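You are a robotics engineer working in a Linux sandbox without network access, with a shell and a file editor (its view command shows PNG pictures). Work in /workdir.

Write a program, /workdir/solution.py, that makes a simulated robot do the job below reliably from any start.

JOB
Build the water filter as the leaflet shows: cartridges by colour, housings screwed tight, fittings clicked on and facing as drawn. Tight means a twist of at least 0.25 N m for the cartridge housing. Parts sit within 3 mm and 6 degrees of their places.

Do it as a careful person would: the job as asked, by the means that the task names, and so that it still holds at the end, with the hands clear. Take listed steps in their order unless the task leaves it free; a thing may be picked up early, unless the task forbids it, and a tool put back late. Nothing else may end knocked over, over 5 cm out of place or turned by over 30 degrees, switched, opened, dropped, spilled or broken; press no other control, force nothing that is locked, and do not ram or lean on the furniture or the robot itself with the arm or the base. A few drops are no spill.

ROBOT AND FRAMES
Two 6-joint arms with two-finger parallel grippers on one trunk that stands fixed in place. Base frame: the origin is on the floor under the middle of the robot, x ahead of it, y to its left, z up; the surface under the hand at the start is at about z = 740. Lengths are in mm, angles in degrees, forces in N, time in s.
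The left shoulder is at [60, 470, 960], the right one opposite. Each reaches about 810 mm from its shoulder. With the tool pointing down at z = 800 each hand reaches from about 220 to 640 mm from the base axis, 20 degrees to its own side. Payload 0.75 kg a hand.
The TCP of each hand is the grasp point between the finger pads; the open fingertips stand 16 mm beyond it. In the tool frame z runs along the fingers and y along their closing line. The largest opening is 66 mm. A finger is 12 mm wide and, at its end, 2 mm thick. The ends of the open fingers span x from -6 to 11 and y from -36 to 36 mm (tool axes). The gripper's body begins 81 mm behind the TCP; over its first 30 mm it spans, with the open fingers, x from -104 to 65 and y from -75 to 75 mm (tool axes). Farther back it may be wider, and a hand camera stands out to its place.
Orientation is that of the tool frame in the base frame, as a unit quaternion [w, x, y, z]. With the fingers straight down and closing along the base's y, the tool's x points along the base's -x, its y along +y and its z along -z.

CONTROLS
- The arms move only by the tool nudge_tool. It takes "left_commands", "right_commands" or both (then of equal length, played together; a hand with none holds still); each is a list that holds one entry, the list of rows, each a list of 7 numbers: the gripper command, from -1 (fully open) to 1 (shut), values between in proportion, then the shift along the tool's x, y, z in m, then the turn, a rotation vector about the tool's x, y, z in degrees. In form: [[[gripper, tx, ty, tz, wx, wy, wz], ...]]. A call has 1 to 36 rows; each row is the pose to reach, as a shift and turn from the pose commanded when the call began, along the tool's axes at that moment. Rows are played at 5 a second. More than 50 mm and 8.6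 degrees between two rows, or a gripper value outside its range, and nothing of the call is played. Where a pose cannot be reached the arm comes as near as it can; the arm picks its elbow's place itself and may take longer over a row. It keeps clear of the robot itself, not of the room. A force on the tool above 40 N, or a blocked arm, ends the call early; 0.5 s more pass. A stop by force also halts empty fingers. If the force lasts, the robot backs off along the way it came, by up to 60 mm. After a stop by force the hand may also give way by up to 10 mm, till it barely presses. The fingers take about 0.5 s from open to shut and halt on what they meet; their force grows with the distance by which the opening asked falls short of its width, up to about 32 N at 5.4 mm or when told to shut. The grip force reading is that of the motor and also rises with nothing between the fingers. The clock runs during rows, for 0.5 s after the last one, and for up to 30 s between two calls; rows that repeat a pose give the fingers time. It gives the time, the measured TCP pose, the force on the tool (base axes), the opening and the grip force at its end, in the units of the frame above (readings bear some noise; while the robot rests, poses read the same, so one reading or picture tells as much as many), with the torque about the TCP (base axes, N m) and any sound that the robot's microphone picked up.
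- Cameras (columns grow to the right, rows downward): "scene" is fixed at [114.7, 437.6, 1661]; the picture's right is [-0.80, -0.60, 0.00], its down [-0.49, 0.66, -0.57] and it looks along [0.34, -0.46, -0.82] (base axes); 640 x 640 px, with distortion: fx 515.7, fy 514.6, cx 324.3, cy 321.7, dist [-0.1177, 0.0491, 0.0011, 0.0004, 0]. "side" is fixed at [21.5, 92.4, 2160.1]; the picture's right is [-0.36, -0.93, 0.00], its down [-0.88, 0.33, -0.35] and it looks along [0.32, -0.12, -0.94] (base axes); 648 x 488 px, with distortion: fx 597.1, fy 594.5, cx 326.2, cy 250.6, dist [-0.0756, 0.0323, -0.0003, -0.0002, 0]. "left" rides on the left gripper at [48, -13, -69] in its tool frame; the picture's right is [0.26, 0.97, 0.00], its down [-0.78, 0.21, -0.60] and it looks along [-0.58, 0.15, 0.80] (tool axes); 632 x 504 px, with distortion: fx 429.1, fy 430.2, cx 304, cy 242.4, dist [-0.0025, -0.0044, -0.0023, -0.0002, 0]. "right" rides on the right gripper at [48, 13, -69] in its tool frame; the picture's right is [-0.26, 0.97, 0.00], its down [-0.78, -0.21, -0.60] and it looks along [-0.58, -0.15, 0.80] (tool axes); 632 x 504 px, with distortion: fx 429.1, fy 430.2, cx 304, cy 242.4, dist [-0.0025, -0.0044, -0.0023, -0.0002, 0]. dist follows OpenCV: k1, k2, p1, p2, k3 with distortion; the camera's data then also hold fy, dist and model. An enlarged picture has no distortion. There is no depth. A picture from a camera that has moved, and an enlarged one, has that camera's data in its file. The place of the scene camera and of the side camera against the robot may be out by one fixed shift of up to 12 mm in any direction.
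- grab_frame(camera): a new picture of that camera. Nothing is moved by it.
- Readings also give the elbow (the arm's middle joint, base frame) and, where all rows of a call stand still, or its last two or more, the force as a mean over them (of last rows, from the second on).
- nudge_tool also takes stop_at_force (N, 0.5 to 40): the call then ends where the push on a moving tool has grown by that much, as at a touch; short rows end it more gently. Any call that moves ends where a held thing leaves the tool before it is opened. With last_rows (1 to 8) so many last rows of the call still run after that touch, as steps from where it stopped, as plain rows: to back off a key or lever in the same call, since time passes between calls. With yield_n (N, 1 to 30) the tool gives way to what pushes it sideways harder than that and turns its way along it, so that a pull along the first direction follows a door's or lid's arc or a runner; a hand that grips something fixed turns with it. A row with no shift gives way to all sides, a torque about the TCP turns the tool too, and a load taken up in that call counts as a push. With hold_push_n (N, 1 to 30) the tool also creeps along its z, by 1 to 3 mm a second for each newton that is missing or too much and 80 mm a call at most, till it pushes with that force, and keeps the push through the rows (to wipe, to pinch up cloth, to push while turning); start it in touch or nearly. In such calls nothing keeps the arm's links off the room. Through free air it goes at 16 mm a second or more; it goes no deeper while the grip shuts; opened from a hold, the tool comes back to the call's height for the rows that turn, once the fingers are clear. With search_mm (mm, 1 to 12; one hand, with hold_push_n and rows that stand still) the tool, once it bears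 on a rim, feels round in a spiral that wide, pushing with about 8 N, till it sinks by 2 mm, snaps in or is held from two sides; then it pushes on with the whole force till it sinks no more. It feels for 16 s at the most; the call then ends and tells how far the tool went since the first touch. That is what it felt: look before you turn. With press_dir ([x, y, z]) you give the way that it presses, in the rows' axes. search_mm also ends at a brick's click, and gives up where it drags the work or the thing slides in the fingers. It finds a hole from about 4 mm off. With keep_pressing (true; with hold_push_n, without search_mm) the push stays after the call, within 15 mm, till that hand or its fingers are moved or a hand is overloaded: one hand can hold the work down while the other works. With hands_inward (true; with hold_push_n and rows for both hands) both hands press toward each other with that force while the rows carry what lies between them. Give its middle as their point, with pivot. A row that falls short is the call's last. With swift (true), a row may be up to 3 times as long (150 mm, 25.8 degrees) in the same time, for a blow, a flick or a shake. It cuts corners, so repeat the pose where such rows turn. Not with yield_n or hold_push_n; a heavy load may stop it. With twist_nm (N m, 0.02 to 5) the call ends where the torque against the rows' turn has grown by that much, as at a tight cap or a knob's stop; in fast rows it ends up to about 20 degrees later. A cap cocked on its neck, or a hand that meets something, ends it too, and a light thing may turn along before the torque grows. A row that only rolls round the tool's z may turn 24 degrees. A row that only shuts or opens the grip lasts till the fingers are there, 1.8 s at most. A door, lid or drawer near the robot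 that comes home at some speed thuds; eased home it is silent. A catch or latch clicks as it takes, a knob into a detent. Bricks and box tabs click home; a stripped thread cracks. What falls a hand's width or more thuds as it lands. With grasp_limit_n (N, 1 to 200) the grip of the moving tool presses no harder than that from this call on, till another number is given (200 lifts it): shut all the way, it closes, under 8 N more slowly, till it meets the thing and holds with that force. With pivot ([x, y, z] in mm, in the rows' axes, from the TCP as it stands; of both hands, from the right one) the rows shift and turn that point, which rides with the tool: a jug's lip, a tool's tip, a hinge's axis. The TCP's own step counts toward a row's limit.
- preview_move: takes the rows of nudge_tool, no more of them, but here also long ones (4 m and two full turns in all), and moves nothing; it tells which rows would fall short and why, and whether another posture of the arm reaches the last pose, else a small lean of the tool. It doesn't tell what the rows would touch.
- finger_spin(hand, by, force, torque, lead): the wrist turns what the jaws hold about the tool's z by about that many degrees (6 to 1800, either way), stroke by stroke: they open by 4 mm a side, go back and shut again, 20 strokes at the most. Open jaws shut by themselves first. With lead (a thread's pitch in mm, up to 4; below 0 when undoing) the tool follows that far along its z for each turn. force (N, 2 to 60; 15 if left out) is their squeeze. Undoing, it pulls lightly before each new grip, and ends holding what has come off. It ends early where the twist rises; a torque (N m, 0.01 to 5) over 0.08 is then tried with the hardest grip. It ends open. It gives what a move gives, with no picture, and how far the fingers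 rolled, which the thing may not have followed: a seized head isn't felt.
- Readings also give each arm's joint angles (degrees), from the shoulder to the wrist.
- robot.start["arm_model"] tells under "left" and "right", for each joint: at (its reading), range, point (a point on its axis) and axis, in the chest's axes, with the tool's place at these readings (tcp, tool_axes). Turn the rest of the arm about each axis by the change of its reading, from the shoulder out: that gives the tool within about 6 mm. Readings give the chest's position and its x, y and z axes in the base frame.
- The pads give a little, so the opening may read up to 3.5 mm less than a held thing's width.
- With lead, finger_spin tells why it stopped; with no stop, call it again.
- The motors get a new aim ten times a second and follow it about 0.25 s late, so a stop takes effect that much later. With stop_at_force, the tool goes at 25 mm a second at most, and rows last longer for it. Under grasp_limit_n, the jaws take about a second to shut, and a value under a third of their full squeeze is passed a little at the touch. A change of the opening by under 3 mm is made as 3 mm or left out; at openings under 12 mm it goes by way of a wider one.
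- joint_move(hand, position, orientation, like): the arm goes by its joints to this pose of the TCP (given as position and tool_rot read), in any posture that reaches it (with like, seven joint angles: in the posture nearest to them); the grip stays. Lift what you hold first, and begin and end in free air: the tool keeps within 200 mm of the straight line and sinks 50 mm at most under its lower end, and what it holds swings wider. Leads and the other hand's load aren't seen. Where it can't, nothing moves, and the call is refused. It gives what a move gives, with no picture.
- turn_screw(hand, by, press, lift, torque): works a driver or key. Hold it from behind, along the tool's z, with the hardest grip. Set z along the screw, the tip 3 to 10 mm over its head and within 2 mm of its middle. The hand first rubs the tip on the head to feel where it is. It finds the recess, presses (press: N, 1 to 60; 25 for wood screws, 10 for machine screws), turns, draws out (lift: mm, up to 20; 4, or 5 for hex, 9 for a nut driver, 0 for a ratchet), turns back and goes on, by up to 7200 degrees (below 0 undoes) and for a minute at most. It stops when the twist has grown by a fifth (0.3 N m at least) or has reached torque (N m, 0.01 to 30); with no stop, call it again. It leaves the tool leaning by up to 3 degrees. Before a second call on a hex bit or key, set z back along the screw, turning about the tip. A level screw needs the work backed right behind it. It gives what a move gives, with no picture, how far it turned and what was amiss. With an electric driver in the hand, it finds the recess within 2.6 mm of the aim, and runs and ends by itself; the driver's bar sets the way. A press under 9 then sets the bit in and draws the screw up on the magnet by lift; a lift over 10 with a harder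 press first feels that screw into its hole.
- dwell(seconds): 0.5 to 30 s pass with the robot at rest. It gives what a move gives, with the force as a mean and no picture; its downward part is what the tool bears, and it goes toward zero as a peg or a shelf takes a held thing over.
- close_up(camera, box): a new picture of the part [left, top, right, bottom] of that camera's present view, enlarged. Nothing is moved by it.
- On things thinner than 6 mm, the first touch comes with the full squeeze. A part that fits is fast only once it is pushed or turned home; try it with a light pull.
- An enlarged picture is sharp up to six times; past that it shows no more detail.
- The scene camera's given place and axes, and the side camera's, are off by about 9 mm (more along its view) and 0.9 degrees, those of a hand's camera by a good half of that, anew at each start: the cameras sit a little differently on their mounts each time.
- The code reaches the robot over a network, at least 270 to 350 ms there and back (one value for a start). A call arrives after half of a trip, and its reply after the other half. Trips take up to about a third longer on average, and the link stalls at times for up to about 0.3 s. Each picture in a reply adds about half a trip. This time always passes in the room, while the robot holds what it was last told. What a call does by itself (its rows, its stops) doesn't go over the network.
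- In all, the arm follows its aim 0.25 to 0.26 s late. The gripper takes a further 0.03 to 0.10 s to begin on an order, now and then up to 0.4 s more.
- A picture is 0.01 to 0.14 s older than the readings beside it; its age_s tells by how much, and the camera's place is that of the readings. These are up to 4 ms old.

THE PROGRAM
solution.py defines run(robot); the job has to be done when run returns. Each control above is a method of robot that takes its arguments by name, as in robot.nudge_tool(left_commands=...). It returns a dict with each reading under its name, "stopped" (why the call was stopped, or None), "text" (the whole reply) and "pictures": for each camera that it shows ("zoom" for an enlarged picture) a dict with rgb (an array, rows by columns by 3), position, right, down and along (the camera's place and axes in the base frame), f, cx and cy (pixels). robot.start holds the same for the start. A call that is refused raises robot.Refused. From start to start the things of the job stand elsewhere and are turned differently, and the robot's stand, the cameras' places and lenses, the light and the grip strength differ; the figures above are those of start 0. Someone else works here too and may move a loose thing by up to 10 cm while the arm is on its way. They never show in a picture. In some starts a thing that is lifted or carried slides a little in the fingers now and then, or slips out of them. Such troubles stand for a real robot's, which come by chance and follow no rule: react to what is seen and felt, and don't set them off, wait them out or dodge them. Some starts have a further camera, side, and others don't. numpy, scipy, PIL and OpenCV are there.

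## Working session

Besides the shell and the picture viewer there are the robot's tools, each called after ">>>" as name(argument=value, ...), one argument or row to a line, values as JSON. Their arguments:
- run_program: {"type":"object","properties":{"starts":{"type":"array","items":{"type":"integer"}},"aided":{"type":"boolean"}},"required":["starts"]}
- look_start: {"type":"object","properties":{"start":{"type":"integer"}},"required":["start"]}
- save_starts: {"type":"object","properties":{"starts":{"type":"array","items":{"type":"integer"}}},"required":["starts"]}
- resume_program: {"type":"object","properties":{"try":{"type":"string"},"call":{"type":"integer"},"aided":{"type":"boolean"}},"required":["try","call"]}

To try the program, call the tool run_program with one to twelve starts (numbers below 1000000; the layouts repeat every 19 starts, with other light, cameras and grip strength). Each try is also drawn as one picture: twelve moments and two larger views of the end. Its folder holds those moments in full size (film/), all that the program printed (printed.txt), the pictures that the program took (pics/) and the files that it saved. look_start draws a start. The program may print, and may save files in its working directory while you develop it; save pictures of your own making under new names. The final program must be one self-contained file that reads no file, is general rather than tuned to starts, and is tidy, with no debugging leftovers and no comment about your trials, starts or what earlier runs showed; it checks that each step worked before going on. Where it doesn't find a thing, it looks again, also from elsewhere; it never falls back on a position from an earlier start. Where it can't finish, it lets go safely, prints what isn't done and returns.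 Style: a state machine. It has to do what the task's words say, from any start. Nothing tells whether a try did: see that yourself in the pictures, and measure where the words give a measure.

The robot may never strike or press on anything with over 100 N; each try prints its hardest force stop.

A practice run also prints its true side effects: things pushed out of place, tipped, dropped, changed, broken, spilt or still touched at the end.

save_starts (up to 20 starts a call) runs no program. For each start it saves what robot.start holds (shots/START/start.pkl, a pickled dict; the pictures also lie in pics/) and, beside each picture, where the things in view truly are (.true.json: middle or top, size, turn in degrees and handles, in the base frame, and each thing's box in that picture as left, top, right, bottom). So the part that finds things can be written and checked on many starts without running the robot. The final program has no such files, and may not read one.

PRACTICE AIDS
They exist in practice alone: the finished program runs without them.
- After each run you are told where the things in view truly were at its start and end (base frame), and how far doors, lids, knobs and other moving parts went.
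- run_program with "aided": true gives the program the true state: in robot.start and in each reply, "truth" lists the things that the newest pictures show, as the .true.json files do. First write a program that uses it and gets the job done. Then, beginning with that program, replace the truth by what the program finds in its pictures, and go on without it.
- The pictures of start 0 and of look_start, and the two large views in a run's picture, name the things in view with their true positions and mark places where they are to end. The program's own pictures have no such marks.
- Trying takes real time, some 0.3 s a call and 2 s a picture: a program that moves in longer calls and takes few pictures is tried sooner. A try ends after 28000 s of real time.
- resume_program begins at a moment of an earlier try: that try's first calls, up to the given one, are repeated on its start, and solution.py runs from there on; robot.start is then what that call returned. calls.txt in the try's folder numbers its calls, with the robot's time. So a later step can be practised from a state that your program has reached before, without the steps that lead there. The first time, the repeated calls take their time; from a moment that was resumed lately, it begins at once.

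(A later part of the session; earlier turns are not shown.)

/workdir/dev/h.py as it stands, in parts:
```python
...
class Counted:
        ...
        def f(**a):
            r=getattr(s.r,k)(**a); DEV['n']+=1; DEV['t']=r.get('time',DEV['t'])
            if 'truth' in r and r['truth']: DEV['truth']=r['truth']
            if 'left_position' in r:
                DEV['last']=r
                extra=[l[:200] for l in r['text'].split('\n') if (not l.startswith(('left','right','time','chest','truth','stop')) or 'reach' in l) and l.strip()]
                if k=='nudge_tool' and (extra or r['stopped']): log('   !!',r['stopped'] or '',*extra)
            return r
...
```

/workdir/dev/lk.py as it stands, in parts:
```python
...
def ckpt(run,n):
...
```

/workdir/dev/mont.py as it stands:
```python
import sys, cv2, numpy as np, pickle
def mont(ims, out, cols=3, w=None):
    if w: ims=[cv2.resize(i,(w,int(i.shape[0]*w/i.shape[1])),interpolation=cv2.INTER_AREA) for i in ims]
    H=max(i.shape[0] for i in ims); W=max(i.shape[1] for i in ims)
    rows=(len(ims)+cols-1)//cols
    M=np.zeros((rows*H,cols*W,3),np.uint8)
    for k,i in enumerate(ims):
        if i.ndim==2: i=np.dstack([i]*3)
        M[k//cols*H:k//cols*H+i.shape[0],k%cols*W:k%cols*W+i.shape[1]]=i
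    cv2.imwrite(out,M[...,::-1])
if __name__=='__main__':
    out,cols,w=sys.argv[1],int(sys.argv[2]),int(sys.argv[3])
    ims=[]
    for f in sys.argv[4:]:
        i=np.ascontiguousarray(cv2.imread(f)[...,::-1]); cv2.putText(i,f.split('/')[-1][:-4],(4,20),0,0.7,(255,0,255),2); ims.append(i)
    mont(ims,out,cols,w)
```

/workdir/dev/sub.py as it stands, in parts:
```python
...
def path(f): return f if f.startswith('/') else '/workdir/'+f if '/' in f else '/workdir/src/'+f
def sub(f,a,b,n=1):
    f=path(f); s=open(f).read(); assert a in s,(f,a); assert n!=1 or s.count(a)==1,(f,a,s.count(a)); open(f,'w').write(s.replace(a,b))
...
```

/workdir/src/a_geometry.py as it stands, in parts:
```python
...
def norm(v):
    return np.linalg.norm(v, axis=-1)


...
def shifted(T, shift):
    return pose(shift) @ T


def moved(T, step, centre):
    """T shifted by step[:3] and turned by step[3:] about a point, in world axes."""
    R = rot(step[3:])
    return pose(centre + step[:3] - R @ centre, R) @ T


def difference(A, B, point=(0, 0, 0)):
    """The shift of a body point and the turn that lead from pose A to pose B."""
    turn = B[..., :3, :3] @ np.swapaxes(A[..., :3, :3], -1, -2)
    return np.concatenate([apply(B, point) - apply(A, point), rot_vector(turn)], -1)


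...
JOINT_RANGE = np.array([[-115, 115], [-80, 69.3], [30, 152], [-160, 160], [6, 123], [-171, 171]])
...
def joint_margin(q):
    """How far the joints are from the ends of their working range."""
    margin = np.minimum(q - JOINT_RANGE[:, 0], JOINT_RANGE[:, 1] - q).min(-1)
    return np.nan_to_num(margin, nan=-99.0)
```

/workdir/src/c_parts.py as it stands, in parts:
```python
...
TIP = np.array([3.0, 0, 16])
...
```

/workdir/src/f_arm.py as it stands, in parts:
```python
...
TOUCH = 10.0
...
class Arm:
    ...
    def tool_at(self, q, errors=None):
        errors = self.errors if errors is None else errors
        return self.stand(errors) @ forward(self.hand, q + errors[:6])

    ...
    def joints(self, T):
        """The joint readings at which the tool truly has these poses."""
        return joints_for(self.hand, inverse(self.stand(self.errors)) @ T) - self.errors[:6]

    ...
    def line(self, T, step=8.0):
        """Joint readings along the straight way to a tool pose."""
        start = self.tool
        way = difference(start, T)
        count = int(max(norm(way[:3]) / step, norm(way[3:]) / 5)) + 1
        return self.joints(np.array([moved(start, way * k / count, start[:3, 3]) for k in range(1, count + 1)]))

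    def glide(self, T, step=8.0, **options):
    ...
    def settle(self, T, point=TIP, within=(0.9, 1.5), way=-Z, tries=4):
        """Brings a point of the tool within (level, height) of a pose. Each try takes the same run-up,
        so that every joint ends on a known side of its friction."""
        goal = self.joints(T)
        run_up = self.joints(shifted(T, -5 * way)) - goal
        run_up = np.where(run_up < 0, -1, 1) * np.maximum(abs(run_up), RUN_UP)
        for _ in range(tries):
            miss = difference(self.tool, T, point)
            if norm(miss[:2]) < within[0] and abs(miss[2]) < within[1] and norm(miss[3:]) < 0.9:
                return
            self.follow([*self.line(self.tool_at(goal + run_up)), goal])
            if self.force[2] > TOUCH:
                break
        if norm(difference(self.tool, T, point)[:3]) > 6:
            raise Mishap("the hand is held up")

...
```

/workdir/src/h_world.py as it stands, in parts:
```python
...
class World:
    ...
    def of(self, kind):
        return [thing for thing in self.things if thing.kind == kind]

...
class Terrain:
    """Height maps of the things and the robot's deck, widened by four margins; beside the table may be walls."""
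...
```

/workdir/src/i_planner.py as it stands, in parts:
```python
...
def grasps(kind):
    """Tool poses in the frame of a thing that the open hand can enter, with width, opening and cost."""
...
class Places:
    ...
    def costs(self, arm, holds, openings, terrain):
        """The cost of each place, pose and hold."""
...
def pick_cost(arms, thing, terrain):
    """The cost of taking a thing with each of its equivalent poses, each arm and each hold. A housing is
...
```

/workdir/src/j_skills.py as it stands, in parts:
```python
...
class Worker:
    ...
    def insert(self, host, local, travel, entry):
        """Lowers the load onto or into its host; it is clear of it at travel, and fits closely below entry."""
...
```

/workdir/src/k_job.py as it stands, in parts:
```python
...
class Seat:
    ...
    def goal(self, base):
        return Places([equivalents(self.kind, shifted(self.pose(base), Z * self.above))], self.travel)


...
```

```bash
cd /workdir && cat src/k_job.py
```

```text
# ---------------------------------------------------------------- the job

class Seat:
    """Where a kind of thing belongs on the base. It is let go so far above that; from there, it is clear
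    of its host at travel and fits it closely below entry."""

    def __init__(self, step, kind, place, height, travel, above=0.0, entry=None):
        self.step, self.kind, self.travel, self.above = step, kind, travel, above
        self.entry = travel if entry is None else entry
        self.local = pose([*place, height])
        self.thing = None

    def pose(self, base):
        return base @ self.local

    def goal(self, base):
        return Places([equivalents(self.kind, shifted(self.pose(base), Z * self.above))], self.travel)


def leaflet(base):
    """The seats in the order of the leaflet's steps; within a step, the farthest first."""
    stations = [(x, 0) for x in STATIONS.values()]
    seats = [*(Seat(2, "seal", place, DECK, 0, 19) for place in stations),
             *(Seat(3, name, (x, 0), DECK + 14.6, 16.2) for name, x in STATIONS.items()),
             *(Seat(4, "plug", place, DECK + 89.6, 9.8) for place in stations),
             *(Seat(5, "housing", place, DECK + 4.5, 101, 4, 6.1) for place in stations),
             Seat(6, "strainer", INLET, DECK + 1.5, 13.3),
             Seat(7, "gauge", GAUGE_PIN, DECK, 15.8), Seat(7, "elbow", INLET, DECK, 23.4),
             Seat(8, "collar", CAP_PIN, DECK, 23.8), Seat(8, "collar", TAP_PIN, DECK, 23.8),
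             Seat(9, "cap", CAP_PIN, DECK + 9, 14.8), Seat(9, "faucet", TAP_PIN, DECK + 9, 14.8)]
    return sorted(seats, key=lambda seat: (seat.step, -norm(seat.pose(base)[:3, 3] - list(SHOULDER.values())).min()))


TALL = {*STATIONS, "plug", "housing", "gauge", "faucet"}
LOOKOUTS = ((330, 130), (330, 430), (580, 500), (620, 200))
PATIENCE = 10


class Job:
    """The state machine: each state is a method that returns the next one."""

    def __init__(self, robot):
        self.worker = Worker(robot)
        self.world = self.worker.world
        self.seats = []
        self.seat = self.goal = self.thing = self.transfer = self.target = None
        self.last_place, self.sought = None, set()
        self.mishaps = self.searches = self.presses = self.moves_made = 0

    def run(self):
        state = self.survey
        while state:
            try:
                state = state()
            except Mishap as mishap:
                print(f"Setback: {mishap}.")
                self.mishaps += 1
                state = self.recover if self.mishaps < PATIENCE + 3 else None
        self.report()

    def report(self):
        undone = [f"step {seat.step}: {seat.kind}" for seat in self.seats if not seat.thing]
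        if not self.seats:
            print("Not done: the base was not found, so nothing is built.")
        else:
            print("Not done: " + ", ".join(undone) + "." if undone else "The water filter is built.")

    # Finding things

    def survey(self):
        """Finds the base, learns the errors of the arms from it, and finds all other things."""
        worker, world = self.worker, self.world
        for arm in worker.arms:
            arm.follow([PARK])
        views = []
        for arm in worker.arms:
            worker.use(arm)
            views += worker.look_from(SURVEY)
        world.base.pose = spot_base(views)
        if world.base.pose is None:
            raise Mishap("the base is not seen")
        for arm in worker.arms[::-1]:
            worker.use(arm)
            place = world.base.pose[:3, 3]
            views += worker.look_round(place + unit(SHOULDER[arm.hand] - place) * [50, 50, 0] + Z * DECK, 8)
        base, _ = calibrate(worker.rig.arms, views, world.base.pose)
        world.move_base(base)
        world.find(views)
        worker.travel(PARK)
        worker.scene_known = calibrate_scene(worker.rig, world.base.pose, world.others(world.base))
        self.seats = leaflet(world.base.pose)
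        return self.choose

    def search(self):
        """Looks for what is missing round the place of the last work; the next time, over the whole table."""
        worker, world = self.worker, self.world
        self.searches += 1 if self.last_place is not None else 2
        views = worker.look_round(self.last_place, 4) if self.last_place is not None else []
        if self.searches > 1:
            for arm in sorted(worker.arms, key=lambda arm: arm is not worker.arm):
                worker.use(arm)
                for x, y in LOOKOUTS:
                    views += worker.look_round(np.array([x, y * np.sign(SHOULDER[arm.hand][1]), TABLE]), 3)
                views += worker.look_from(SURVEY if self.searches > 2 else [])
        world.review(views)
        for thing in world.missing() & set(world.of(self.seat.kind)):
            place = self.seat.pose(world.base.pose)
            fit, _ = worker.inspect(views, thing, place, place)
            if fit.quality > 0.65 and fit.seen > 0.2:
                self.thing, thing.pose, thing.travel = thing, fit.pose, self.seat.travel
                return self.check
        world.find(views, True, 0.48 if self.searches > 1 else 0.62)
        if self.searches > 1:
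            self.sought = world.missing()
            if any(thing.kind == self.seat.kind for thing in self.sought):
                raise Mishap(f"the {self.seat.kind} is not found")
        return self.choose

    def locate(self):
        """Looks at the base again after something that may have pushed it."""
        self.world.locate_base(self.worker.look_round(self.world.base.centre, 2))
        return self.choose

    # Choosing the next move

    @property
    def waiting(self):
        return [seat for seat in self.seats if not seat.thing]

    def choose(self):
        """Takes the next seat of the leaflet and plans the next move for it."""
        world, self.worker.rig.clicked = self.world, False
        self.moves_made += 1
        if not self.waiting or self.mishaps >= PATIENCE or self.moves_made > 4 * PATIENCE:
            return self.finish
        self.seat = self.waiting[0]
        self.goal = self.seat.goal(world.base.pose)
        for thing in world.of("housing"):
            if thing.seat is self.seat:
                self.thing = thing
                return self.tighten
        things = [thing for thing in world.of(self.seat.kind) if not thing.seat]
        if world.missing() - (self.sought - set(things)):
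            return self.search
        begun = [thing for thing in things if norm(thing.pose[:2, 3] - self.goal.poses[0, 0, :2, 3]) < 35]
        things = begun or things
        bare = [thing for thing in things if not world.covers(thing)]
        options = self.rescues() or self.moves(bare) or self.clearings(things) or self.moves(things)
        if not options and begun and self.seat.kind == "seal":
            self.thing, self.presses = begun[0], 1
            return self.press
        if not options:
            things[0].pose = None
            raise Mishap(f"there is no way to move the {self.seat.kind}")
        self.thing, self.transfer = min(options, key=lambda option: option[1].cost)
        return self.pick

    def moves(self, things):
        plans = [(thing, plan(self.worker.arms, self.world, thing, self.goal, Terrain(self.world, thing))) for thing in things]
        return [(thing, transfer) for thing, transfer in plans if transfer]

    def put_aside(self, thing, away_from=None):
        """The move, if any, that brings a thing to where it can wait for its turn."""
        world, base, waiting = self.world, self.world.base.pose, self.waiting
        turn = [seat.kind for seat in waiting].index(thing.kind)
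        ahead = Terrain(world, thing, more=[(SHAPES[seat.kind], seat.pose(base)) for seat in waiting[:turn]])
        transfer = plan(self.worker.arms, world, thing, waiting[turn].goal(base), Terrain(world, thing), ahead, away_from)
        return [(thing, transfer)] if transfer else []

    def rescues(self):
        """The move of a thing behind the base that the next part would shut off."""
        world, seat = self.world, self.seat
        if seat.kind in TALL:
            terrains = [Terrain(world, *world.loose(), more=more)
                        for more in ((), [(SHAPES[seat.kind], seat.pose(world.base.pose))])]
            for thing in world.loose():
                if thing.centre[0] > world.base.pose[0, 3] and any(later.kind == thing.kind for later in self.waiting[1:]):
                    now, then = (pick_cost(self.worker.arms, thing, terrain).min() for terrain in terrains)
                    if then > now + 1.5 and (options := self.put_aside((world.covers(thing) or [thing])[0])):
                        return options
        return []

    def clearings(self, things):
        """The move of a loose thing that is in the way of those wanted."""
        world = self.world
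        for thing in things:
            near = sorted(world.loose(thing), key=lambda other: norm(other.centre - thing.centre))[:3]
            for other in world.covers(thing) or near:
                if plan(self.worker.arms, world, thing, self.goal, Terrain(world, thing, other)):
                    if options := self.put_aside(other, thing.centre):
                        return options
        return []

    # Moving a thing

    @property
    def clicked(self):
        return self.worker.rig.clicked and self.seat and self.thing.kind == self.seat.kind in CLICKING

    def on_its_pin(self, T, turn=30):
        """Whether a fitting at this pose only needs the push, after a turn of so much at the most."""
        miss = difference(self.seat.pose(self.world.base.pose), T)
        return self.thing.kind == self.seat.kind in FACING and norm(miss[:3]) < 7 and norm(miss[3:5]) < 20 and abs(miss[5]) < turn

    def pick(self):
        worker = self.worker
        self.last_place, self.target = self.thing.centre, None
        if not worker.grip(self.thing, self.transfer):
            return self.choose
        if self.transfer.places is self.goal and self.on_its_pin(worker.load_pose) and self.presses < 3:
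            return self.push
        worker.lift()
        return self.carry

    def carry(self):
        self.target = self.worker.carry(self.transfer)
        self.last_place = self.target[:3, 3]
        return self.mount if self.transfer.places is self.goal else self.set_down

    def set_down(self):
        worker, places = self.worker, self.transfer.places
        if places.host:
            worker.insert(places.host, inverse(places.host.pose) @ self.target, places.travel, places.travel)
            worker.arm.relax()
        else:
            worker.set_down(self.target)
        worker.let_go(self.transfer.opening)
        self.thing.travel = places.travel
        if places.host:
            worker.observe_on_pin(self.thing, places.host, ON_STAND)
        else:
            worker.observe(self.thing, self.target)
        return self.choose

    def mount(self):
        """Puts a part in its place. A fitting that has to face one way is not pushed home yet."""
        worker, seat, base = self.worker, self.seat, self.world.base
        local = inverse(base.pose) @ self.target
        self.presses = 0
        if seat.kind == "seal":
            worker.poise_seal(local)
            return self.release
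        target = worker.insert(base, local, seat.travel, seat.entry)
        if seat.kind not in FACING:
            worker.push_home(target, PUSHES.get(seat.kind, ()))
        return self.release

    def push(self):
        """Turns a fitting on its pin till it faces as drawn, and pushes it home."""
        worker, seat, base = self.worker, self.seat, self.world.base
        self.presses += 1
        self.target = seat.pose(base.pose)
        for _ in range(4):
            target = worker.line_up(base, seat.local)
            if norm(difference(target, worker.load_pose)[3:]) < 1.2:
                break
            worker.lower(target, worker.height_over(target))
        worker.push_home(target, PUSHES[seat.kind])
        return self.release

    def release(self):
        if self.seat.kind != "seal":
            self.worker.arm.relax()
        self.worker.let_go(self.transfer.opening)
        if self.clicked:
            return self.accept
        if self.seat.kind != "housing":
            return self.check
        self.thing.seat, self.thing.pose = self.seat, self.seat.pose(self.world.base.pose)
        return self.tighten

    def tighten(self):
        if not self.worker.screw(self.thing):
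            self.thing.seat, self.thing.pose, self.thing.travel = None, None, self.seat.travel
            raise Mishap("the housing does not get tight")
        return self.accept

    def press(self):
        """Presses a part home that has been let go in its place."""
        self.presses += 1
        if self.thing.kind == "seal":
            self.worker.press_seal(self.thing, self.seat.local, 6 + 4 * self.presses)
        else:
            self.worker.press_top(self.thing, self.seat.local)
        return self.accept if self.clicked else self.check

    def check(self):
        """Looks whether the part sits in its place; in doubt, from other sides too."""
        worker, world, thing, seat = self.worker, self.world, self.thing, self.seat
        thing.travel = seat.travel
        if thing.kind in FACING:
            worker.observe_on_pin(thing, world.base, seat.local)
            if self.on_its_pin(thing.pose, 2.5) and thing.kind != "faucet" and self.presses < 3:
                return self.press
            if self.presses or not self.on_its_pin(thing.pose):
                raise Mishap(f"the {thing.kind} has not clicked on")
            return self.choose
        released, thing.pose = thing.pose, seat.pose(world.base.pose)
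        view = worker.arm.look()
        fit, sits = worker.inspect([view], thing, seat.pose(worker.regard_host(view, world.base)), released)
        if not sits and (fit.quality < 0.85 or thing.kind != "seal"):
            views = worker.look_round(thing.centre, 3)
            world.locate_base(views)
            fit, sits = worker.inspect(views, thing, seat.pose(world.base.pose), released)
        if sits and thing.kind == "housing":
            thing.seat = seat
            return self.tighten
        if sits and thing.kind not in CLICKING:
            return self.accept
        thing.pose = fit.pose if fit.quality > 0.45 else None
        if (sits or thing.kind == "seal" and thing.pose is not None) and self.presses < 4:
            return self.press
        raise Mishap(f"the {thing.kind} does not sit right")

    def accept(self):
        self.thing.seat, self.seat.thing = self.seat, self.thing
        self.thing.pose = self.seat.pose(self.world.base.pose)
        self.mishaps = self.searches = self.presses = self.moves_made = 0
        return self.locate if self.seat.kind in CLICKING | {"housing"} else self.choose

    # Ending a move that went wrong, and the job

    def recover(self):
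        """Frees the hand; a load that it still has is put down on the table."""
        worker, transfer = self.worker, self.transfer
        worker.arm.relax()
        if worker.load and worker.arm.width < 0.6 * transfer.width:
            self.last_place, worker.load = np.r_[worker.load_pose[:2, 3], TABLE], None
        if worker.load and self.clicked:
            return self.release
        if worker.load and self.mishaps <= PATIENCE:
            if self.target is not None:
                rise = transfer.places.travel + 25 - worker.height_over(self.target)
                worker.arm.glide(shifted(worker.arm.tool, Z * np.clip(rise, 0, 125)))
            self.target = None
            if option := refuge(worker.arm, self.world, worker.load, worker.hold, transfer.width, transfer.opening):
                self.transfer = option
                return self.carry
        worker.back_off()
        if self.clicked and not self.seat.thing:
            return self.accept
        return self.locate if self.seats else self.survey if self.mishaps < 3 else self.finish

    def finish(self):
        self.worker.travel(PARK)


def run(robot):
    Job(robot).run()
```

```bash
cd /workdir && cat dev/h.py dev/sm.sh dev/lg.sh dev/ev.sh dev/lk.py dev/t18.py dev/mkobs.py
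```

```text
# ---- dev harness
import pickle, os, time, json, sys, traceback
np.set_printoptions(precision=1,suppress=True,linewidth=220,legacy='1.25')
CFG=json.load(open('/workdir/dev/cfg.json')); CFG.update(CFG.get(os.getcwd().split('start')[-1],{}))
LOGF=open('log.txt','a'); DEV={'n':0,'t':0,'p':0,'last':None}
def log(*a): print(f"{DEV['n']:4d} {DEV['t']:5.0f}",*a,file=LOGF,flush=True)
def overlay(v,items,name,others=()):
    im=v.rgb.copy()
    for (sh,T),col in zip(items,((255,0,255),(0,255,255),(255,255,0))):
        for u in Outline(v,sh,T,others).pixels: cv2.circle(im,(int(u[0]*16),int(u[1]*16)),14,col,-1,cv2.LINE_AA,4)
    cv2.imwrite(f"p{DEV['n']:04d}{name}.jpg",im[...,::-1],[cv2.IMWRITE_JPEG_QUALITY,88])
class Counted:
    def __init__(s,robot): s.r=robot; s.start=robot.start; s.Refused=robot.Refused
    def __getattr__(s,k):
        def f(**a):
            r=getattr(s.r,k)(**a); DEV['n']+=1; DEV['t']=r.get('time',DEV['t'])
            if 'truth' in r and r['truth']: DEV['truth']=r['truth']
            if 'left_position' in r:
                DEV['last']=r
                extra=[l[:200] for l in r['text'].split('\n') if (not l.startswith(('left','right','time','chest','truth','stop')) or 'reach' in l) and l.strip()]
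                if k=='nudge_tool' and (extra or r['stopped']): log('   !!',r['stopped'] or '',*extra)
            return r
        return f
def snapshot(job):
    w=job.worker; W=job.world
    return dict(n=DEV['n'],t=DEV['t'],arms=[{k:v for k,v in a.__dict__.items() if k!='rig'} for a in w.arms],arm=w.arms.index(w.arm),
        scene=[dict(rgb=v.rgb[:16,:16],f=v.focal[0],fy=v.focal[1],cx=v.middle[0],cy=v.middle[1],dist=v.lens,position=v.eye,right=v.pose[:3,0],down=v.pose[:3,1],along=v.pose[:3,2],size=v.size,known=w.scene_known) for v in [w.rig.scene]][0],
        things=[(t.pose,t.travel,(t.seat.kind,t.seat.local,t.seat.thing is t) if t.seat else None) for t in W.things],inland=W.inland,base0=DEV.get('base0'),kinds=[s.kind for s in job.seats],last=getattr(job,'last_place',None))
def restore(robot,d):
    job=Job.__new__(Job); w=Worker.__new__(Worker); rig=Rig.__new__(Rig); rig.robot=robot; rig.clicked=False; rig.scene=View(d['scene']); rig.scene.size=d['scene']['size']; rig.arms={}
    for a in d['arms']:
        arm=rig.arms[a['hand']]=Arm.__new__(Arm); arm.__dict__=dict({'doubt':3.0},**a,rig=rig)
    R=Rig; globals()['Rig']=lambda robot: rig
    job.__init__(robot); globals()['Rig']=R
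    job.worker.scene_known=d['scene']['known']; job.worker.arm=job.worker.arms[d['arm']]; W=job.world; W.inland=d['inland']; DEV.update(n=d['n'],t=d['t'],base0=d['base0']); job.last_place=d['last']
    job.seats=leaflet(d['base0'])
    for t,(P,tr,k) in zip(W.things,d['things']):
        t.pose,t.travel=P,tr
        if k is not None: t.seat=min((s for s in job.seats if s.kind==k[0]),key=lambda s:norm(s.local[:3,3]-k[1][:3,3])); t.seat.thing=t if len(k)<3 or k[2] else None
    return job
def patch(cls,name):
    def deco(f):
        old=getattr(cls,name)
        def new(self,*a,**k): return f(old,self,*a,**k)
        new.__name__=name; setattr(cls,name,new)
    return deco
_best=best; _fit=fit_pose; _judge=judge; LAST={}
def fit_pose(*a,**k):
    f=_fit(*a,**k); LAST.setdefault('fits',[]).append(f); return f
def judge(*a,**k):
    f=_judge(*a,**k); LAST.setdefault('judged',[]).append(f); return f
def top(key):
    fs=LAST.pop(key,[]); return (_best(fs),len(fs)) if fs else (Fit(np.eye(4)),0)
FR=[]; LOOKS=[]
@patch(Arm,'send')
def _(old,s,aims,**o):
    a0,q0=s.aim.copy(),s.q.copy(); ok=False
    try: old(s,aims,**o); ok=True
    finally: FR.append((s.hand,DEV['n'],DEV['t'],a0,np.array(aims),q0,s.q.copy(),ok,s.force,s.torque))
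@patch(Arm,'look')
def _(old,s,*a):
    LAST.clear(); LAST['view']=v=old(s,*a); w=DEV.get('worker')
    if w and w.world.surveyed: LOOKS.append(dict(n=DEV['n'],hand=s.hand,pose=v.pose,tool=s.tool,width=s.width,jpg=cv2.imencode('.jpg',v.rgb[...,::-1],[cv2.IMWRITE_JPEG_QUALITY,97])[1],focal=v.focal,middle=v.middle,lens=v.lens,things=[(t.kind,t.pose) for t in w.world.things],load=(w.load.kind,w.load_pose) if w.load else None))
    return v
@patch(Rig,'overlook')
def _(old,r,*a):
    LAST.clear(); LAST['view']=v=old(r,*a); w=DEV.get('worker'); s=w.arm
    LOOKS.append(dict(n=DEV['n'],far=True,hand=s.hand,pose=v.pose,tool=s.tool,width=s.width,jpg=cv2.imencode('.jpg',v.rgb[...,::-1],[cv2.IMWRITE_JPEG_QUALITY,97])[1],focal=v.focal,middle=v.middle,lens=v.lens,things=[(t.kind,t.pose) for t in w.world.things],load=(w.load.kind,w.load_pose) if w.load else None))
    return v
_cs=calibrate_scene
def calibrate_scene(rig,base,oth):
    T=rig.scene.pose; ok=_cs(rig,base,oth); f=LAST['fits'][-1]; log(f'scene {ok} q{f.quality:.2f} s{f.seen:.2f}',difference(T,rig.scene.pose)); overlay(LAST['view'],[(SHAPES['base'],f.pose)],'scene'); return ok
@patch(Worker,'observe')
def _(old,s,thing,T):
    try: return old(s,thing,T)
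    finally:
        f,n=top('judged'); log(f'  observe {thing.kind} q{f.quality:.2f} s{f.seen:.2f} n{n}',difference(T,f.pose,thing.shape.centre)); overlay(LAST['view'],[(thing.shape,f.pose)],'obs_'+thing.kind)
@patch(Worker,'observe_on_pin')
def _(old,s,thing,host,local):
    try: return old(s,thing,host,local)
    finally:
        f,vs,P=LAST.pop('facing',(None,0,0))
        if f:
            log(f'  PIN {thing.kind} q{f.quality:.2f} s{f.seen:.2f}',difference(P,f.pose)); ims=[]
            for v in vs:
                im=v.rgb.copy()
                for u in Outline(v,thing.shape,f.pose,s.world.others(thing)).pixels: cv2.circle(im,(int(u[0]*16),int(u[1]*16)),11,(255,0,255),-1,cv2.LINE_AA,4)
                ims.append(im[:380,110:510])
            cv2.imwrite(f"p{DEV['n']:04d}pin_{thing.kind}.jpg",np.hstack(ims)[...,::-1])
_facing=facing
def facing(views,shape,P,oth):
    f=_facing(views,shape,P,oth); LAST['facing']=(f,views,P); return f
@patch(Worker,'press_seal')
def _(old,s,seal,local,F):
    high=unit(seal.pose[:3,2]*[-1,-1,0]); old(s,seal,local,F); T=s.arm.tool@pose(Z*BACK); log(f'  pressed F{F} {s.arm.hand} lean {angle(T[:3,2],-Z):.0f} line {angle(T[:3,1],high):.0f}',apply(T,TIP)-(s.world.base.pose@local)[:3,3],FR[-2][8])
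@patch(Worker,'press_top')
def _(old,s,thing,local):
    try: old(s,thing,local)
    finally:
        top=apply(s.world.base.pose@local,Z*thing.shape.cloud[:,2].max()); k=max(range(len(FR)-7,len(FR)),key=lambda k:FR[k][8][2]); T=s.arm.tool_at(FR[k][6])
        log(f'  topped {thing.kind} {s.arm.hand} lean {angle(T[:3,2],-Z):.0f} click {s.rig.clicked}',apply(T,TIP)-top,FR[k][8])
@patch(Worker,'regard_load')
def _(old,s,view):
    P=s.load_pose; LAST.pop('fits',0)
    try: return old(s,view)
    finally:
        q=LAST['fits'][0].quality; f,n=top('fits'); log(f'  load {s.load.kind} q{q:.2f}'+(f'/{f.quality:.2f}' if n>1 else ''),f's{f.seen:.2f}',difference(P,s.load_pose),'w',s.arm.width); overlay(view,[(s.load.shape,s.load_pose)],'look_'+s.load.kind)
@patch(Worker,'regard_host')
def _(old,s,view,host):
    P=host.pose; LAST.pop('fits',0)
    try: return old(s,view,host)
    finally:
        f,n=top('fits'); log(f'  host {host.kind} q{f.quality:.2f} s{f.seen:.2f} n{n}',difference(P,f.pose))
        if s.load: overlay(view,[(s.load.shape,s.load_pose),(host.shape,f.pose)],'look_'+s.load.kind,s.world.others(host)+[(s.load.shape,s.load_pose)])
@patch(Worker,'line_up')
def _(old,s,host,local):
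    T=old(s,host,local); log('  rel',difference(T,s.load_pose)); return T
@patch(Worker,'bring')
def _(old,s,T,shift,*a):
    n=DEV['n']; old(s,T,shift,*a); log('  bring',shift,'miss',difference(shifted(T,shift),s.load_pose),'n',DEV['n']-n)
@patch(Worker,'lower')
def _(old,s,T,h,force=0.0):
    try: old(s,T,h,force)
    finally: log(f'  lower {h:.1f} F{force}',difference(T,s.load_pose),'F',s.arm.force,'w',s.arm.width)
@patch(Arm,'jaws')
def _(old,s,w,*a,**k):
    T=s.tool; old(s,w,*a,**k); log(f'  jaws {w} -> {s.width}',difference(T,s.tool,TIP)[:3])
@patch(Worker,'push_home')
def _(old,s,T,F):
    r=old(s,T,F)
    if CFG.get('probe'):
        a=s.arm; a.relax(); H=a.tool; c=s.load_pose[:3,3]
        for d in (8,-8,0):
            a.glide(moved(H,np.r_[0,0,0,0,0,d],c),free=False); log('   twist',d,difference(H,a.tool)[3:],a.torque*100); s.regard_load(a.look())
        a.glide(H,push=Z*5); log('   pull',difference(H,a.tool)[:3],a.force); a.glide(H,free=False)
    return r
@patch(Worker,'turn')
def _(old,s,tools,pace,tw):
    n=len(tw); r=old(s,tools,pace,tw); log('  turn',r,(np.array(tw[n:])*100).round().astype(int),'F',s.arm.force,'lean',angle(tools[0,:3,2],-Z).round(),tools[0,:3,3],s.arm.tool[:3,3]-tools[0,:3,3]); return r
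@patch(Arm,'seek')
def _(old,s):
    T=s.tool; old(s); log('  SEEK',difference(T,s.tool)[:3])
@patch(Worker,'poise_seal')
def _(old,s,local):
    n=DEV['n']; old(s,local); log('  poised',difference(s.world.base.pose@local,s.load_pose),DEV['n']-n,s.arm.force)
@patch(Worker,'inspect')
def _(old,s,views,thing,T,rel):
    f,ok=old(s,views,thing,T,rel); log(f'  check {thing.kind} {ok} q{f.quality:.2f} s{f.seen:.2f}',difference(T,f.pose)); overlay(views[-1],[(thing.shape,f.pose)],'chk_'+thing.kind,s.world.others(thing)); return f,ok
@patch(World,'locate_base')
def _(old,s,views):
    T=s.base.pose; LAST.pop('judged',0); old(s,views); f,n=top('judged'); log(f'  locate q{f.quality:.2f} s{f.seen:.2f}',difference(T,f.pose),'moved' if s.base.pose is not T else '')
@patch(Job,'pick')
def _(old,s):
    t=s.transfer; log(f"TRANSFER {s.thing.kind} {t.arm.hand} from",s.thing.centre.round(),f'tilt {angle(s.thing.pose[:3,2],Z):.0f} at {apply(t.hold,TIP*.7)[2]:.0f} lean {angle((t.source@t.hold)[:3,2],-Z):.0f} w {t.width} ->','SEAT' if t.places is s.goal else 'STAND' if t.places.host else 'table',t.poses[0,:3,3].round(),f'tilt {angle(t.poses[0,:3,2],Z):.0f} lean {angle((t.poses[0]@t.hold)[:3,2],-Z):.0f} cost {t.cost:.1f}')
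    return old(s)
def pack(v): return dict(pose=v.pose,screens=[(round(v.arm.width),v.screens[0][1])],hand=v.arm.hand,q=v.q,jpg=cv2.imencode('.jpg',v.rgb[...,::-1],[cv2.IMWRITE_JPEG_QUALITY,97])[1],focal=v.focal,middle=v.middle,lens=v.lens)
@patch(World,'find')
def _(old,s,views,*a):
    pickle.dump(dict(views=[pack(v) for v in views],things=[(t.kind,t.pose) for t in s.things],inland=s.inland,args=a),open(f"find{DEV['n']:04d}.pkl",'wb'))
    miss=[t for t in s.things if t.pose is None]; old(s,views,*a)
    if len(miss)<10: log('  find',[(t.kind,None if t.pose is None else t.centre.round().tolist()) for t in miss])
@patch(Job,'survey')
def _(old,s):
    r=old(s); DEV['base0']=s.world.base.pose
    log('found',[(t.kind,None if t.pose is None else t.centre.round().tolist()) for t in s.world.things]); [log(a.hand,a.errors) for a in s.worker.arms]; return r
def audit(job):
    w,W=job.worker,job.world; ims=[]
    for kinds in (('faucet','cap'),('gauge','elbow')):
        ths=[t for t in W.things if t.kind in kinds and t.seat]
        if not ths: continue
        c=ths[0].centre; w.use(min(w.arms,key=lambda a:norm(SHOULDER[a.hand]-c))); views=w.look_round(c,4)
        B=_judge(views,'base',W.base.pose,W.others(W.base)).pose
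        for t in ths:
            T=t.seat.pose(B); f=_facing(views,t.shape,T,W.others(t)) if t.kind!='cap' else _fit(views,t.shape,T,np.full(6,.05),W.others(t)); log(f'AUDIT {t.kind} q{f.quality:.2f} s{f.seen:.2f}',difference(T,f.pose))
        for v in views:
            im=v.rgb.copy()
            for t in ths:
                for u in Outline(v,t.shape,t.seat.pose(B),W.others(t)).pixels: cv2.circle(im,(int(u[0]*16),int(u[1]*16)),11,(255,0,255),-1,cv2.LINE_AA,4)
            ims.append(im[:340,130:500])
    if ims: cv2.imwrite('audit.jpg',np.vstack([np.hstack(ims[k:k+4]) for k in range(0,len(ims)-3,4)])[...,::-1]); w.travel(PARK)
def run(robot):
    robot=Counted(robot); log(os.getcwd())
    if CFG.get('resume'):
        job=restore(robot,pickle.load(open(CFG['resume'],'rb'))); job.survey=job.choose
    else: job=Job(robot)
    DEV['worker']=job.worker
    for name in [n for n in 'survey search choose pick carry set_down mount tighten check recover finish press release locate push accept'.split() if hasattr(job,n)]:
        def wrapped(f=getattr(job,name),name=name):
            if name=='choose':
                if CFG.get('kinds'): job.seats=[s for s in job.seats if s.kind in CFG['kinds'] or s.thing]
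                pickle.dump(snapshot(job),open(f"c{DEV['n']:04d}.pkl",'wb'))
                if sum(bool(s.thing) for s in job.seats)>=CFG.get('seats',99) or DEV.get('mis',0)>=CFG.get('mishaps',99): return None
            t0=time.process_time()
            if name=='tighten': log('TIGHTEN')
            if name in ('search','recover','press','push'): log(name.upper())
            try: return f()
            except Mishap as m: log('MISHAP',name,m); DEV['mis']=DEV.get('mis',0)+1; raise
            finally:
                if time.process_time()-t0>5: log('  cpu',name,round(time.process_time()-t0))
        setattr(job,name,wrapped)
    if CFG.get('resume'): job.survey=job.choose
    try: job.run()
    except Exception: log(traceback.format_exc()); print(traceback.format_exc()[-300:])
    try:
        if CFG.get('audit',1): audit(job)
    except Exception: log(traceback.format_exc())
    pickle.dump(FR,open('fr.pkl','wb')); pickle.dump(LOOKS,open('looks.pkl','wb'))
    log('END seated',sum(bool(s.thing) for s in job.seats),'mishaps',DEV.get('mis',0)); print('seated',sum(bool(s.thing) for s in job.seats),'of',len(job.seats),'calls',DEV['n'])
#!/bin/bash
# sm.sh RUNPREFIX : summary of mishaps, presses and audit
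for d in /workdir/runs/$1*/; do echo == $(basename $d) $(grep -h END $d/log.txt) "seal presses $(grep -c pressed $d/log.txt)" "transfers $(grep -c TRANSFER $d/log.txt)"; grep -h "MISHAP\|topped\|Error\|thud\|crack" $d/log.txt | sed 's/  */ /g' | cut -c1-120; grep -h AUDIT $d/log.txt | sed 's/[][]/ /g' | awk '{printf "%s q%s d%.1f z%s yaw %s | ", $4, substr($5,2), sqrt($7*$7+$8*$8), $9, $12} END {print ""}'; done
#!/bin/bash
# lg.sh RUN FROM TO [grep -v pattern]
awk -v a=$2 -v b=$3 '$1>=a && $1<=b' /workdir/runs/$1*/log.txt | sed 's/  */ /g;s/\[ /[/g;s/ \]/]/g;s/-0\. /0 /g;s/-0\.\]/0]/g' | grep -v "${4:-cpu}" | cut -d' ' -f2,4- | cut -c1-210
#!/bin/bash
# ev.sh RUN FROM TO : events, with the last 'lower' of each run of them
/workdir/dev/lg.sh $1 ${2:-0} ${3:-99999} "cpu\|jaws\|bring\|rel \|found\|^[0-9]* left\|^[0-9]* right\|workdir${4:+\\|$4}" | awk '/lower/{last=$0; next} {if(last){print last; last=""}; print}' | cut -c1-150
from core import *
def looks(run):
    out={}
    for L in pickle.load(open(glob.glob(f'/workdir/runs/{run}*/looks.pkl')[0],'rb')):
        T=L['pose']; v=View(dict(rgb=cv2.imdecode(L['jpg'],1)[...,::-1],f=L['focal'][0],fy=L['focal'][1],cx=L['middle'][0],cy=L['middle'][1],dist=L['lens'],position=T[:3,3],right=T[:3,0],down=T[:3,1],along=T[:3,2]))
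        v.screens=[(hand_shape(L['hand'],round(L['width'])) if L.get('far') else fingers_shape(round(L['width'])),L['tool'])]; v.L=L; out[L['n']]=v
    return out
def ckpt(run,n):
    d=pickle.load(open(glob.glob(f'/workdir/runs/{run}*/c{n:04d}.pkl')[0],'rb')); arms={}
    for a in d['arms']:
        arm=arms[a['hand']]=Arm.__new__(Arm); arm.__dict__=dict(a)
    W=World(); W.inland=d['inland']; seats=leaflet(d['base0'])
    for t,(P,tr,k) in zip(W.things,d['things']):
        t.pose,t.travel=P,tr
        if k is not None: t.seat=min((s for s in seats if s.kind==k[0]),key=lambda s:norm(s.local[:3,3]-k[1][:3,3])); t.seat.thing=t
    return arms,W,seats
def touching(run,c,n):
    arms,W,_=ckpt(run,c)
    for h,k,t,a0,aims,q0,q,ok,F,M in pickle.load(open(glob.glob(f'/workdir/runs/{run}*/fr.pkl')[0],'rb')):
        if k==n:
            T=arms[h].tool_at(q); P=np.vstack([s.surface(4.) for s in hand_shape(h,60).solids]); Q=apply(T,P); print('tcp',T[:3,3],'z',T[:3,2],'x',T[:3,0])
            print('table',(Q[:,2].min()-TABLE).round(1),P[Q[:,2].argmin()])
            for th in W.known():
                d=th.shape.distance(apply(inverse(th.pose),Q))
                if d.min()<25: print(th.kind,d.min().round(1),'tool pt',P[d.argmin()].round(),'world',Q[d.argmin()].round())
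            return T,W
def finds(run,n=None):
    f=sorted(glob.glob(f'/workdir/runs/{run}*/find*.pkl'))[0] if n is None else glob.glob(f'/workdir/runs/{run}*/find{n:04d}.pkl')[0]
    d=pickle.load(open(f,'rb')); views=[]
    for L in d['views']:
        T=L['pose']; v=View(dict(rgb=cv2.imdecode(L['jpg'],1)[...,::-1],f=L['focal'][0],fy=L['focal'][1],cx=L['middle'][0],cy=L['middle'][1],dist=L['lens'],position=T[:3,3],right=T[:3,0],down=T[:3,1],along=T[:3,2]))
        v.screens=[(fingers_shape(w),P) for w,P in L['screens']]; views.append(v)
    W=World(); W.inland=d['inland']
    for t,(k,P) in zip(W.things,d['things']): t.pose=P
    return views,W,d['args']
def unpack(L):
    T=L['pose']; v=View(dict(rgb=cv2.imdecode(L['jpg'],1)[...,::-1],f=L['focal'][0],fy=L['focal'][1],cx=L['middle'][0],cy=L['middle'][1],dist=L['lens'],position=T[:3,3],right=T[:3,0],down=T[:3,1],along=T[:3,2]))
    v.screens=[(fingers_shape(w),P) for w,P in L['screens']]; return v
from lk import *
from types import SimpleNamespace as NS
def view(L):
    L=dict(L,screens=[(round(L['width']),L['tool'])]); return unpack(L)
def oth(L): return [(SHAPES[k],P) for k,P in L['things'] if P is not None and P is not L['P']]
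O=pickle.load(open('/workdir/dev/obs.pkl','rb'))
def agree_img(v,sh,T,others,z=1.5):
    o=Outline(v,sh,T,others); sc=v.scale(apply(T,sh.centre)); off,con,col=o.measure(5,int(2.5+.6*sc))
    im=cv2.resize(v.rgb,None,fx=z,fy=z,interpolation=cv2.INTER_CUBIC)
    for u,a,b,c in zip(o.pixels,off,con,col):
        cv2.circle(im,(int((u[0]+.5)*z*16-8),int((u[1]+.5)*z*16-8)),26,(255,0,0) if b<=6 else (255,0,255) if abs(a)>1.2*max(1,.3*sc) else (0,255,0) if c>.5 else (255,255,0),-1,cv2.LINE_AA,4)
    return im
if __name__=='__main__':
    ims=[]
    for L in O:
        if L['kind']=='housing' and abs(L['P'][2,2])<.5:
            v=view(L); f=judge([v],'housing',L['P'],oth(L),8,range(-12,13,4)); sh=SHAPES['housing']
            c=apply(f.pose,sh.centre); g=judge([v],'housing',moved(f.pose,np.r_[0,0,0,0,0,180.],c),oth(L),8,range(-12,13,4))
            print(L['run'],L['n'],f'q{f.quality:.2f} s{f.seen:.2f} c{colouring([v],sh,f.pose,oth(L)):.2f} flip q{g.quality:.2f} c{colouring([v],sh,g.pose,oth(L)):.2f}',difference(L['P'],f.pose,sh.centre).round(1))
            if f.quality<.6: ims.append(agree_img(v,sh,f.pose,oth(L))[:500,200:700])
    ims=(ims+[ims[0]*0]*6)[:6]
    cv2.imwrite('../v/a.jpg',np.vstack([np.hstack(ims[:3]),np.hstack(ims[3:6])])[...,::-1])
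from core import *
# collect the views in which a loose thing is observed before a pick or after a put-down
import re
out=[]
for f in sorted(glob.glob('/workdir/runs/04[2-9]_*/looks.pkl')+glob.glob('/workdir/runs/05*/looks.pkl')):
    d=os.path.dirname(f); Ls={L['n']:L for L in pickle.load(open(f,'rb'))}
    for line in open(d+'/log.txt'):
        m=re.match(r'\s*(\d+)\s+\d+\s+observe (\w+) q([\d.]+)',line)
        if m and int(m[1]) in Ls:
            L=Ls[int(m[1])]; k=m[2]; c=[P for kk,P in L['things'] if kk==k and P is not None]
            if not c: continue
            P=min(c,key=lambda P:norm(apply(P,SHAPES[k].centre)-apply(L['tool'],Z*55)))
            out.append(dict(L,run=d[-11:],kind=k,P=P,q=float(m[3])))
pickle.dump(out,open('obs.pkl','wb')); print(len(out))
```

```bash
cd /workdir/dev && cat sub.py core.py && cat > /tmp/e1.py <<'EOF'
import sys; sys.path.insert(0,'/workdir/dev')
from sub import *
sub('f_arm.py','''    @property
    def tool(self):
''','''    def nearest(self, T, q):
        """The joint readings for a tool pose; beyond the arm's range, those near q that bring the fingertips there."""
        exact = self.joints(T)
        if joint_margin(exact) > -3:
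            return exact
        return least_squares(lambda q: difference(self.tool_at(q), T, TIP) * [1, 1, 1, 0.4, 0.4, 0.4],
                             np.clip(q, *JOINT_RANGE.T), bounds=(JOINT_RANGE + [-3, 3]).T, max_nfev=30).x

    @property
    def tool(self):
''')
sub('f_arm.py','''        start = self.tool
        way = difference(start, T)
        count = int(max(norm(way[:3]) / step, norm(way[3:]) / 5)) + 1
        return self.joints(np.array([moved(start, way * k / count, start[:3, 3]) for k in range(1, count + 1)]))
''','''        start, path = self.tool, [self.q]
        way = difference(start, T)
        for share in np.linspace(0, 1, int(max(norm(way[:3]) / step, norm(way[3:]) / 5)) + 2)[1:]:
            path.append(self.nearest(moved(start, way * share, start[:3, 3]), path[-1]))
        return path[1:]
''')
sub('f_arm.py','''        goal = self.joints(T)
        run_up = self.joints(shifted(T, -5 * way)) - goal
''','''        goal = self.nearest(T, self.q)
        run_up = self.nearest(shifted(T, -5 * way), goal) - goal
''')
sub('f_arm.py','''        for _ in range(tries):
            miss = difference(self.tool, T, point)
''','''        for count in range(tries):
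            miss = difference(self.tool, T, point)
''')
sub('f_arm.py','if self.force[2] > TOUCH:','if count and self.force[2] > TOUCH:')
EOF
python3 /tmp/e1.py; cd /workdir; dev/ev.sh 044_start21 700 1100 "host\|load" | grep "TRANSFER\|MISHAP\|find\|SEARCH\|RECOVER"; grep found runs/044_start21/log.txt | cut -c1-1200
```

```text
import os
def path(f): return f if f.startswith('/') else '/workdir/'+f if '/' in f else '/workdir/src/'+f
def sub(f,a,b,n=1):
    f=path(f); s=open(f).read(); assert a in s,(f,a); assert n!=1 or s.count(a)==1,(f,a,s.count(a)); open(f,'w').write(s.replace(a,b))
def between(f,a,b,new):
    f=path(f); s=open(f).read(); assert s.count(a)==1,(a,s.count(a)); i=s.index(a); j=s.index(b,i+1) if b else len(s); open(f,'w').write(s[:i]+new+s[j:])
import sys,glob,pickle,time,os
sys.path.insert(0,'/workdir/dev')
for _f in sorted(glob.glob('/workdir/src/*.py')): exec(compile(open(_f).read(),_f,'exec'))
from mont import mont
np.set_printoptions(precision=2,suppress=True,linewidth=200)
def draw(v,items,im=None,others=(),col=(255,0,255),r=1):
    im=v.rgb.copy() if im is None else im
    for sh,T in items:
        for u in Outline(v,sh,T,others).pixels: cv2.circle(im,(int(u[0]*16),int(u[1]*16)),int(16*r),col,-1,cv2.LINE_AA,4)
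    return im
def readpose(r,h):
    w,x,y,z=r[h+'_tool_rot']; return pose(r[h+'_position'],Rotation.from_quat([x,y,z,w]).as_matrix())
def readq(r,h):
    q=np.delete(np.array(r[h+'_joint angles'],float),2); W=np.array([20,20,20,12,12,12.])
    J=jacobian(h,q)*W[:,None]; e=difference(forward(h,q),readpose(r,h))*W
    return q+np.linalg.solve(J.T@J+np.eye(6)*30**2,J.T@e)
739 TRANSFER gauge right from [419. 12. 751.] tilt 97 at 46 lean 34 w 42.0 -> table [384. 80. 740.] tilt 0 lean 63 cost 7.8
757 TRANSFER gauge left from [385. 83. 773.] tilt 0 at 44 lean 10 w 16.2 -> SEAT [505. 153. 770.] tilt 0 lean 10 cost 0.1
802 TRANSFER collar right from [414. -87. 745.] tilt 0 at 8 lean 20 w 35.6 -> SEAT [566. -150. 770.] tilt 0 lean 20 cost 0.8
827 TRANSFER collar right from [321. -57. 745.] tilt 0 at 9 lean 20 w 35.6 -> SEAT [506. -151. 770.] tilt 0 lean 20 cost 0.8
851 TRANSFER faucet right from [383. -120. 753.] tilt 96 at 40 lean 46 w 10.8 -> STAND [506. -327. 750.] tilt 0 lean 50 cost 10.2
888 TRANSFER faucet right from [531. -313. 817.] tilt 0 at 80 lean 20 w 10.8 -> SEAT [566. -150. 779.] tilt 0 lean 20 cost 1.5
918 TRANSFER faucet right from [565. -178. 845.] tilt 0 at 80 lean 30 w 10.8 -> SEAT [566. -150. 779.] tilt 0 lean 30 cost 1.7
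939 MISHAP choose there is no way to move the cap
939 RECOVER
945 SEARCH
954 find [('cap', [661.0, -63.0, 752.0])]
954 MISHAP choose there is no way to move the cap
954 RECOVER
959 SEARCH
  72   207 found [('base', [538.0, 3.0, 770.0]), ('leaflet', [809.0, 69.0, 873.0]), ('rack', [586.0, 352.0, 752.0]), ('seal', [585.0, 423.0, 767.0]), ('seal', [632.0, 296.0, 767.0]), ('seal', [608.0, 359.0, 767.0]), ('housing', [501.0, -229.0, 768.0]), ('housing', [602.0, -254.0, 767.0]), ('housing', [655.0, -419.0, 767.0]), ('plug', [415.0, 439.0, 749.0]), ('plug', [346.0, 325.0, 750.0]), ('plug', [385.0, 106.0, 750.0]), ('cap', [661.0, -62.0, 752.0]), ('gauge', [419.0, 12.0, 751.0]), ('strainer', [411.0, 308.0, 751.0]), ('resin', [326.0, 403.0, 783.0]), ('carbon', [333.0, 161.0, 783.0]), ('sediment', [445.0, 236.0, 783.0]), ('elbow', [358.0, -332.0, 754.0]), ('faucet', [383.0, -120.0, 753.0]), ('stand', [506.0, -327.0, 753.0]), ('collar', [414.0, -87.0, 745.0]), ('collar', [321.0, -57.0, 745.0])]
```

```bash
cd /workdir/dev && cat > t19.py <<'EOF'
from lk import *
import re
run='044_start21'
cs=sorted(int(f[-8:-4]) for f in glob.glob(f'/workdir/runs/{run}/c0*.pkl'))
last=None
for c in cs:
    arms,W,seats=ckpt(run,c); n=sum(bool(s.thing) for s in seats)
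    if n==last: continue
    last=n
    cap=W.of('cap')[0]; A=list(arms.values())
    if cap.pose is None: continue
    seat=[s for s in seats if s.kind=='cap'][0]; goal=seat.goal(W.base.pose)
    ter=Terrain(W,cap); holds,widths,openings,own=grasps('cap')
    pc=pick_cost(A,cap,ter).min((0,2)); gc=[goal.costs(a,holds,openings,ter).min() for a in A]
    print(c,n,[s.kind for s in seats if not s.thing][:1],'pick',pc,'goal',np.array(gc))
EOF
python3 t19.py
```

```text
72 0 ['seal'] pick [inf inf] goal [inf  0.]
91 1 ['seal'] pick [inf inf] goal [inf  0.]
119 2 ['seal'] pick [inf inf] goal [inf  0.]
146 3 ['carbon'] pick [inf inf] goal [inf  0.]
167 4 ['resin'] pick [inf inf] goal [inf  0.]
190 5 ['sediment'] pick [inf inf] goal [inf  0.]
212 6 ['plug'] pick [inf inf] goal [inf  0.]
234 7 ['plug'] pick [inf inf] goal [inf  0.]
258 8 ['plug'] pick [inf inf] goal [ inf 0.01]
281 9 ['housing'] pick [inf inf] goal [ inf 0.01]
412 10 ['housing'] pick [inf inf] goal [ inf 0.01]
522 11 ['housing'] pick [inf inf] goal [ inf 0.01]
641 12 ['strainer'] pick [inf inf] goal [ inf 0.01]
664 13 ['elbow'] pick [inf inf] goal [ inf 0.01]
739 14 ['gauge'] pick [inf inf] goal [ inf 0.01]
802 15 ['collar'] pick [inf inf] goal [ inf 0.01]
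827 16 ['collar'] pick [inf inf] goal [ inf 0.01]
851 17 ['faucet'] pick [inf inf] goal [ inf 0.01]
939 18 ['cap'] pick [inf inf] goal [ inf 0.16]
```

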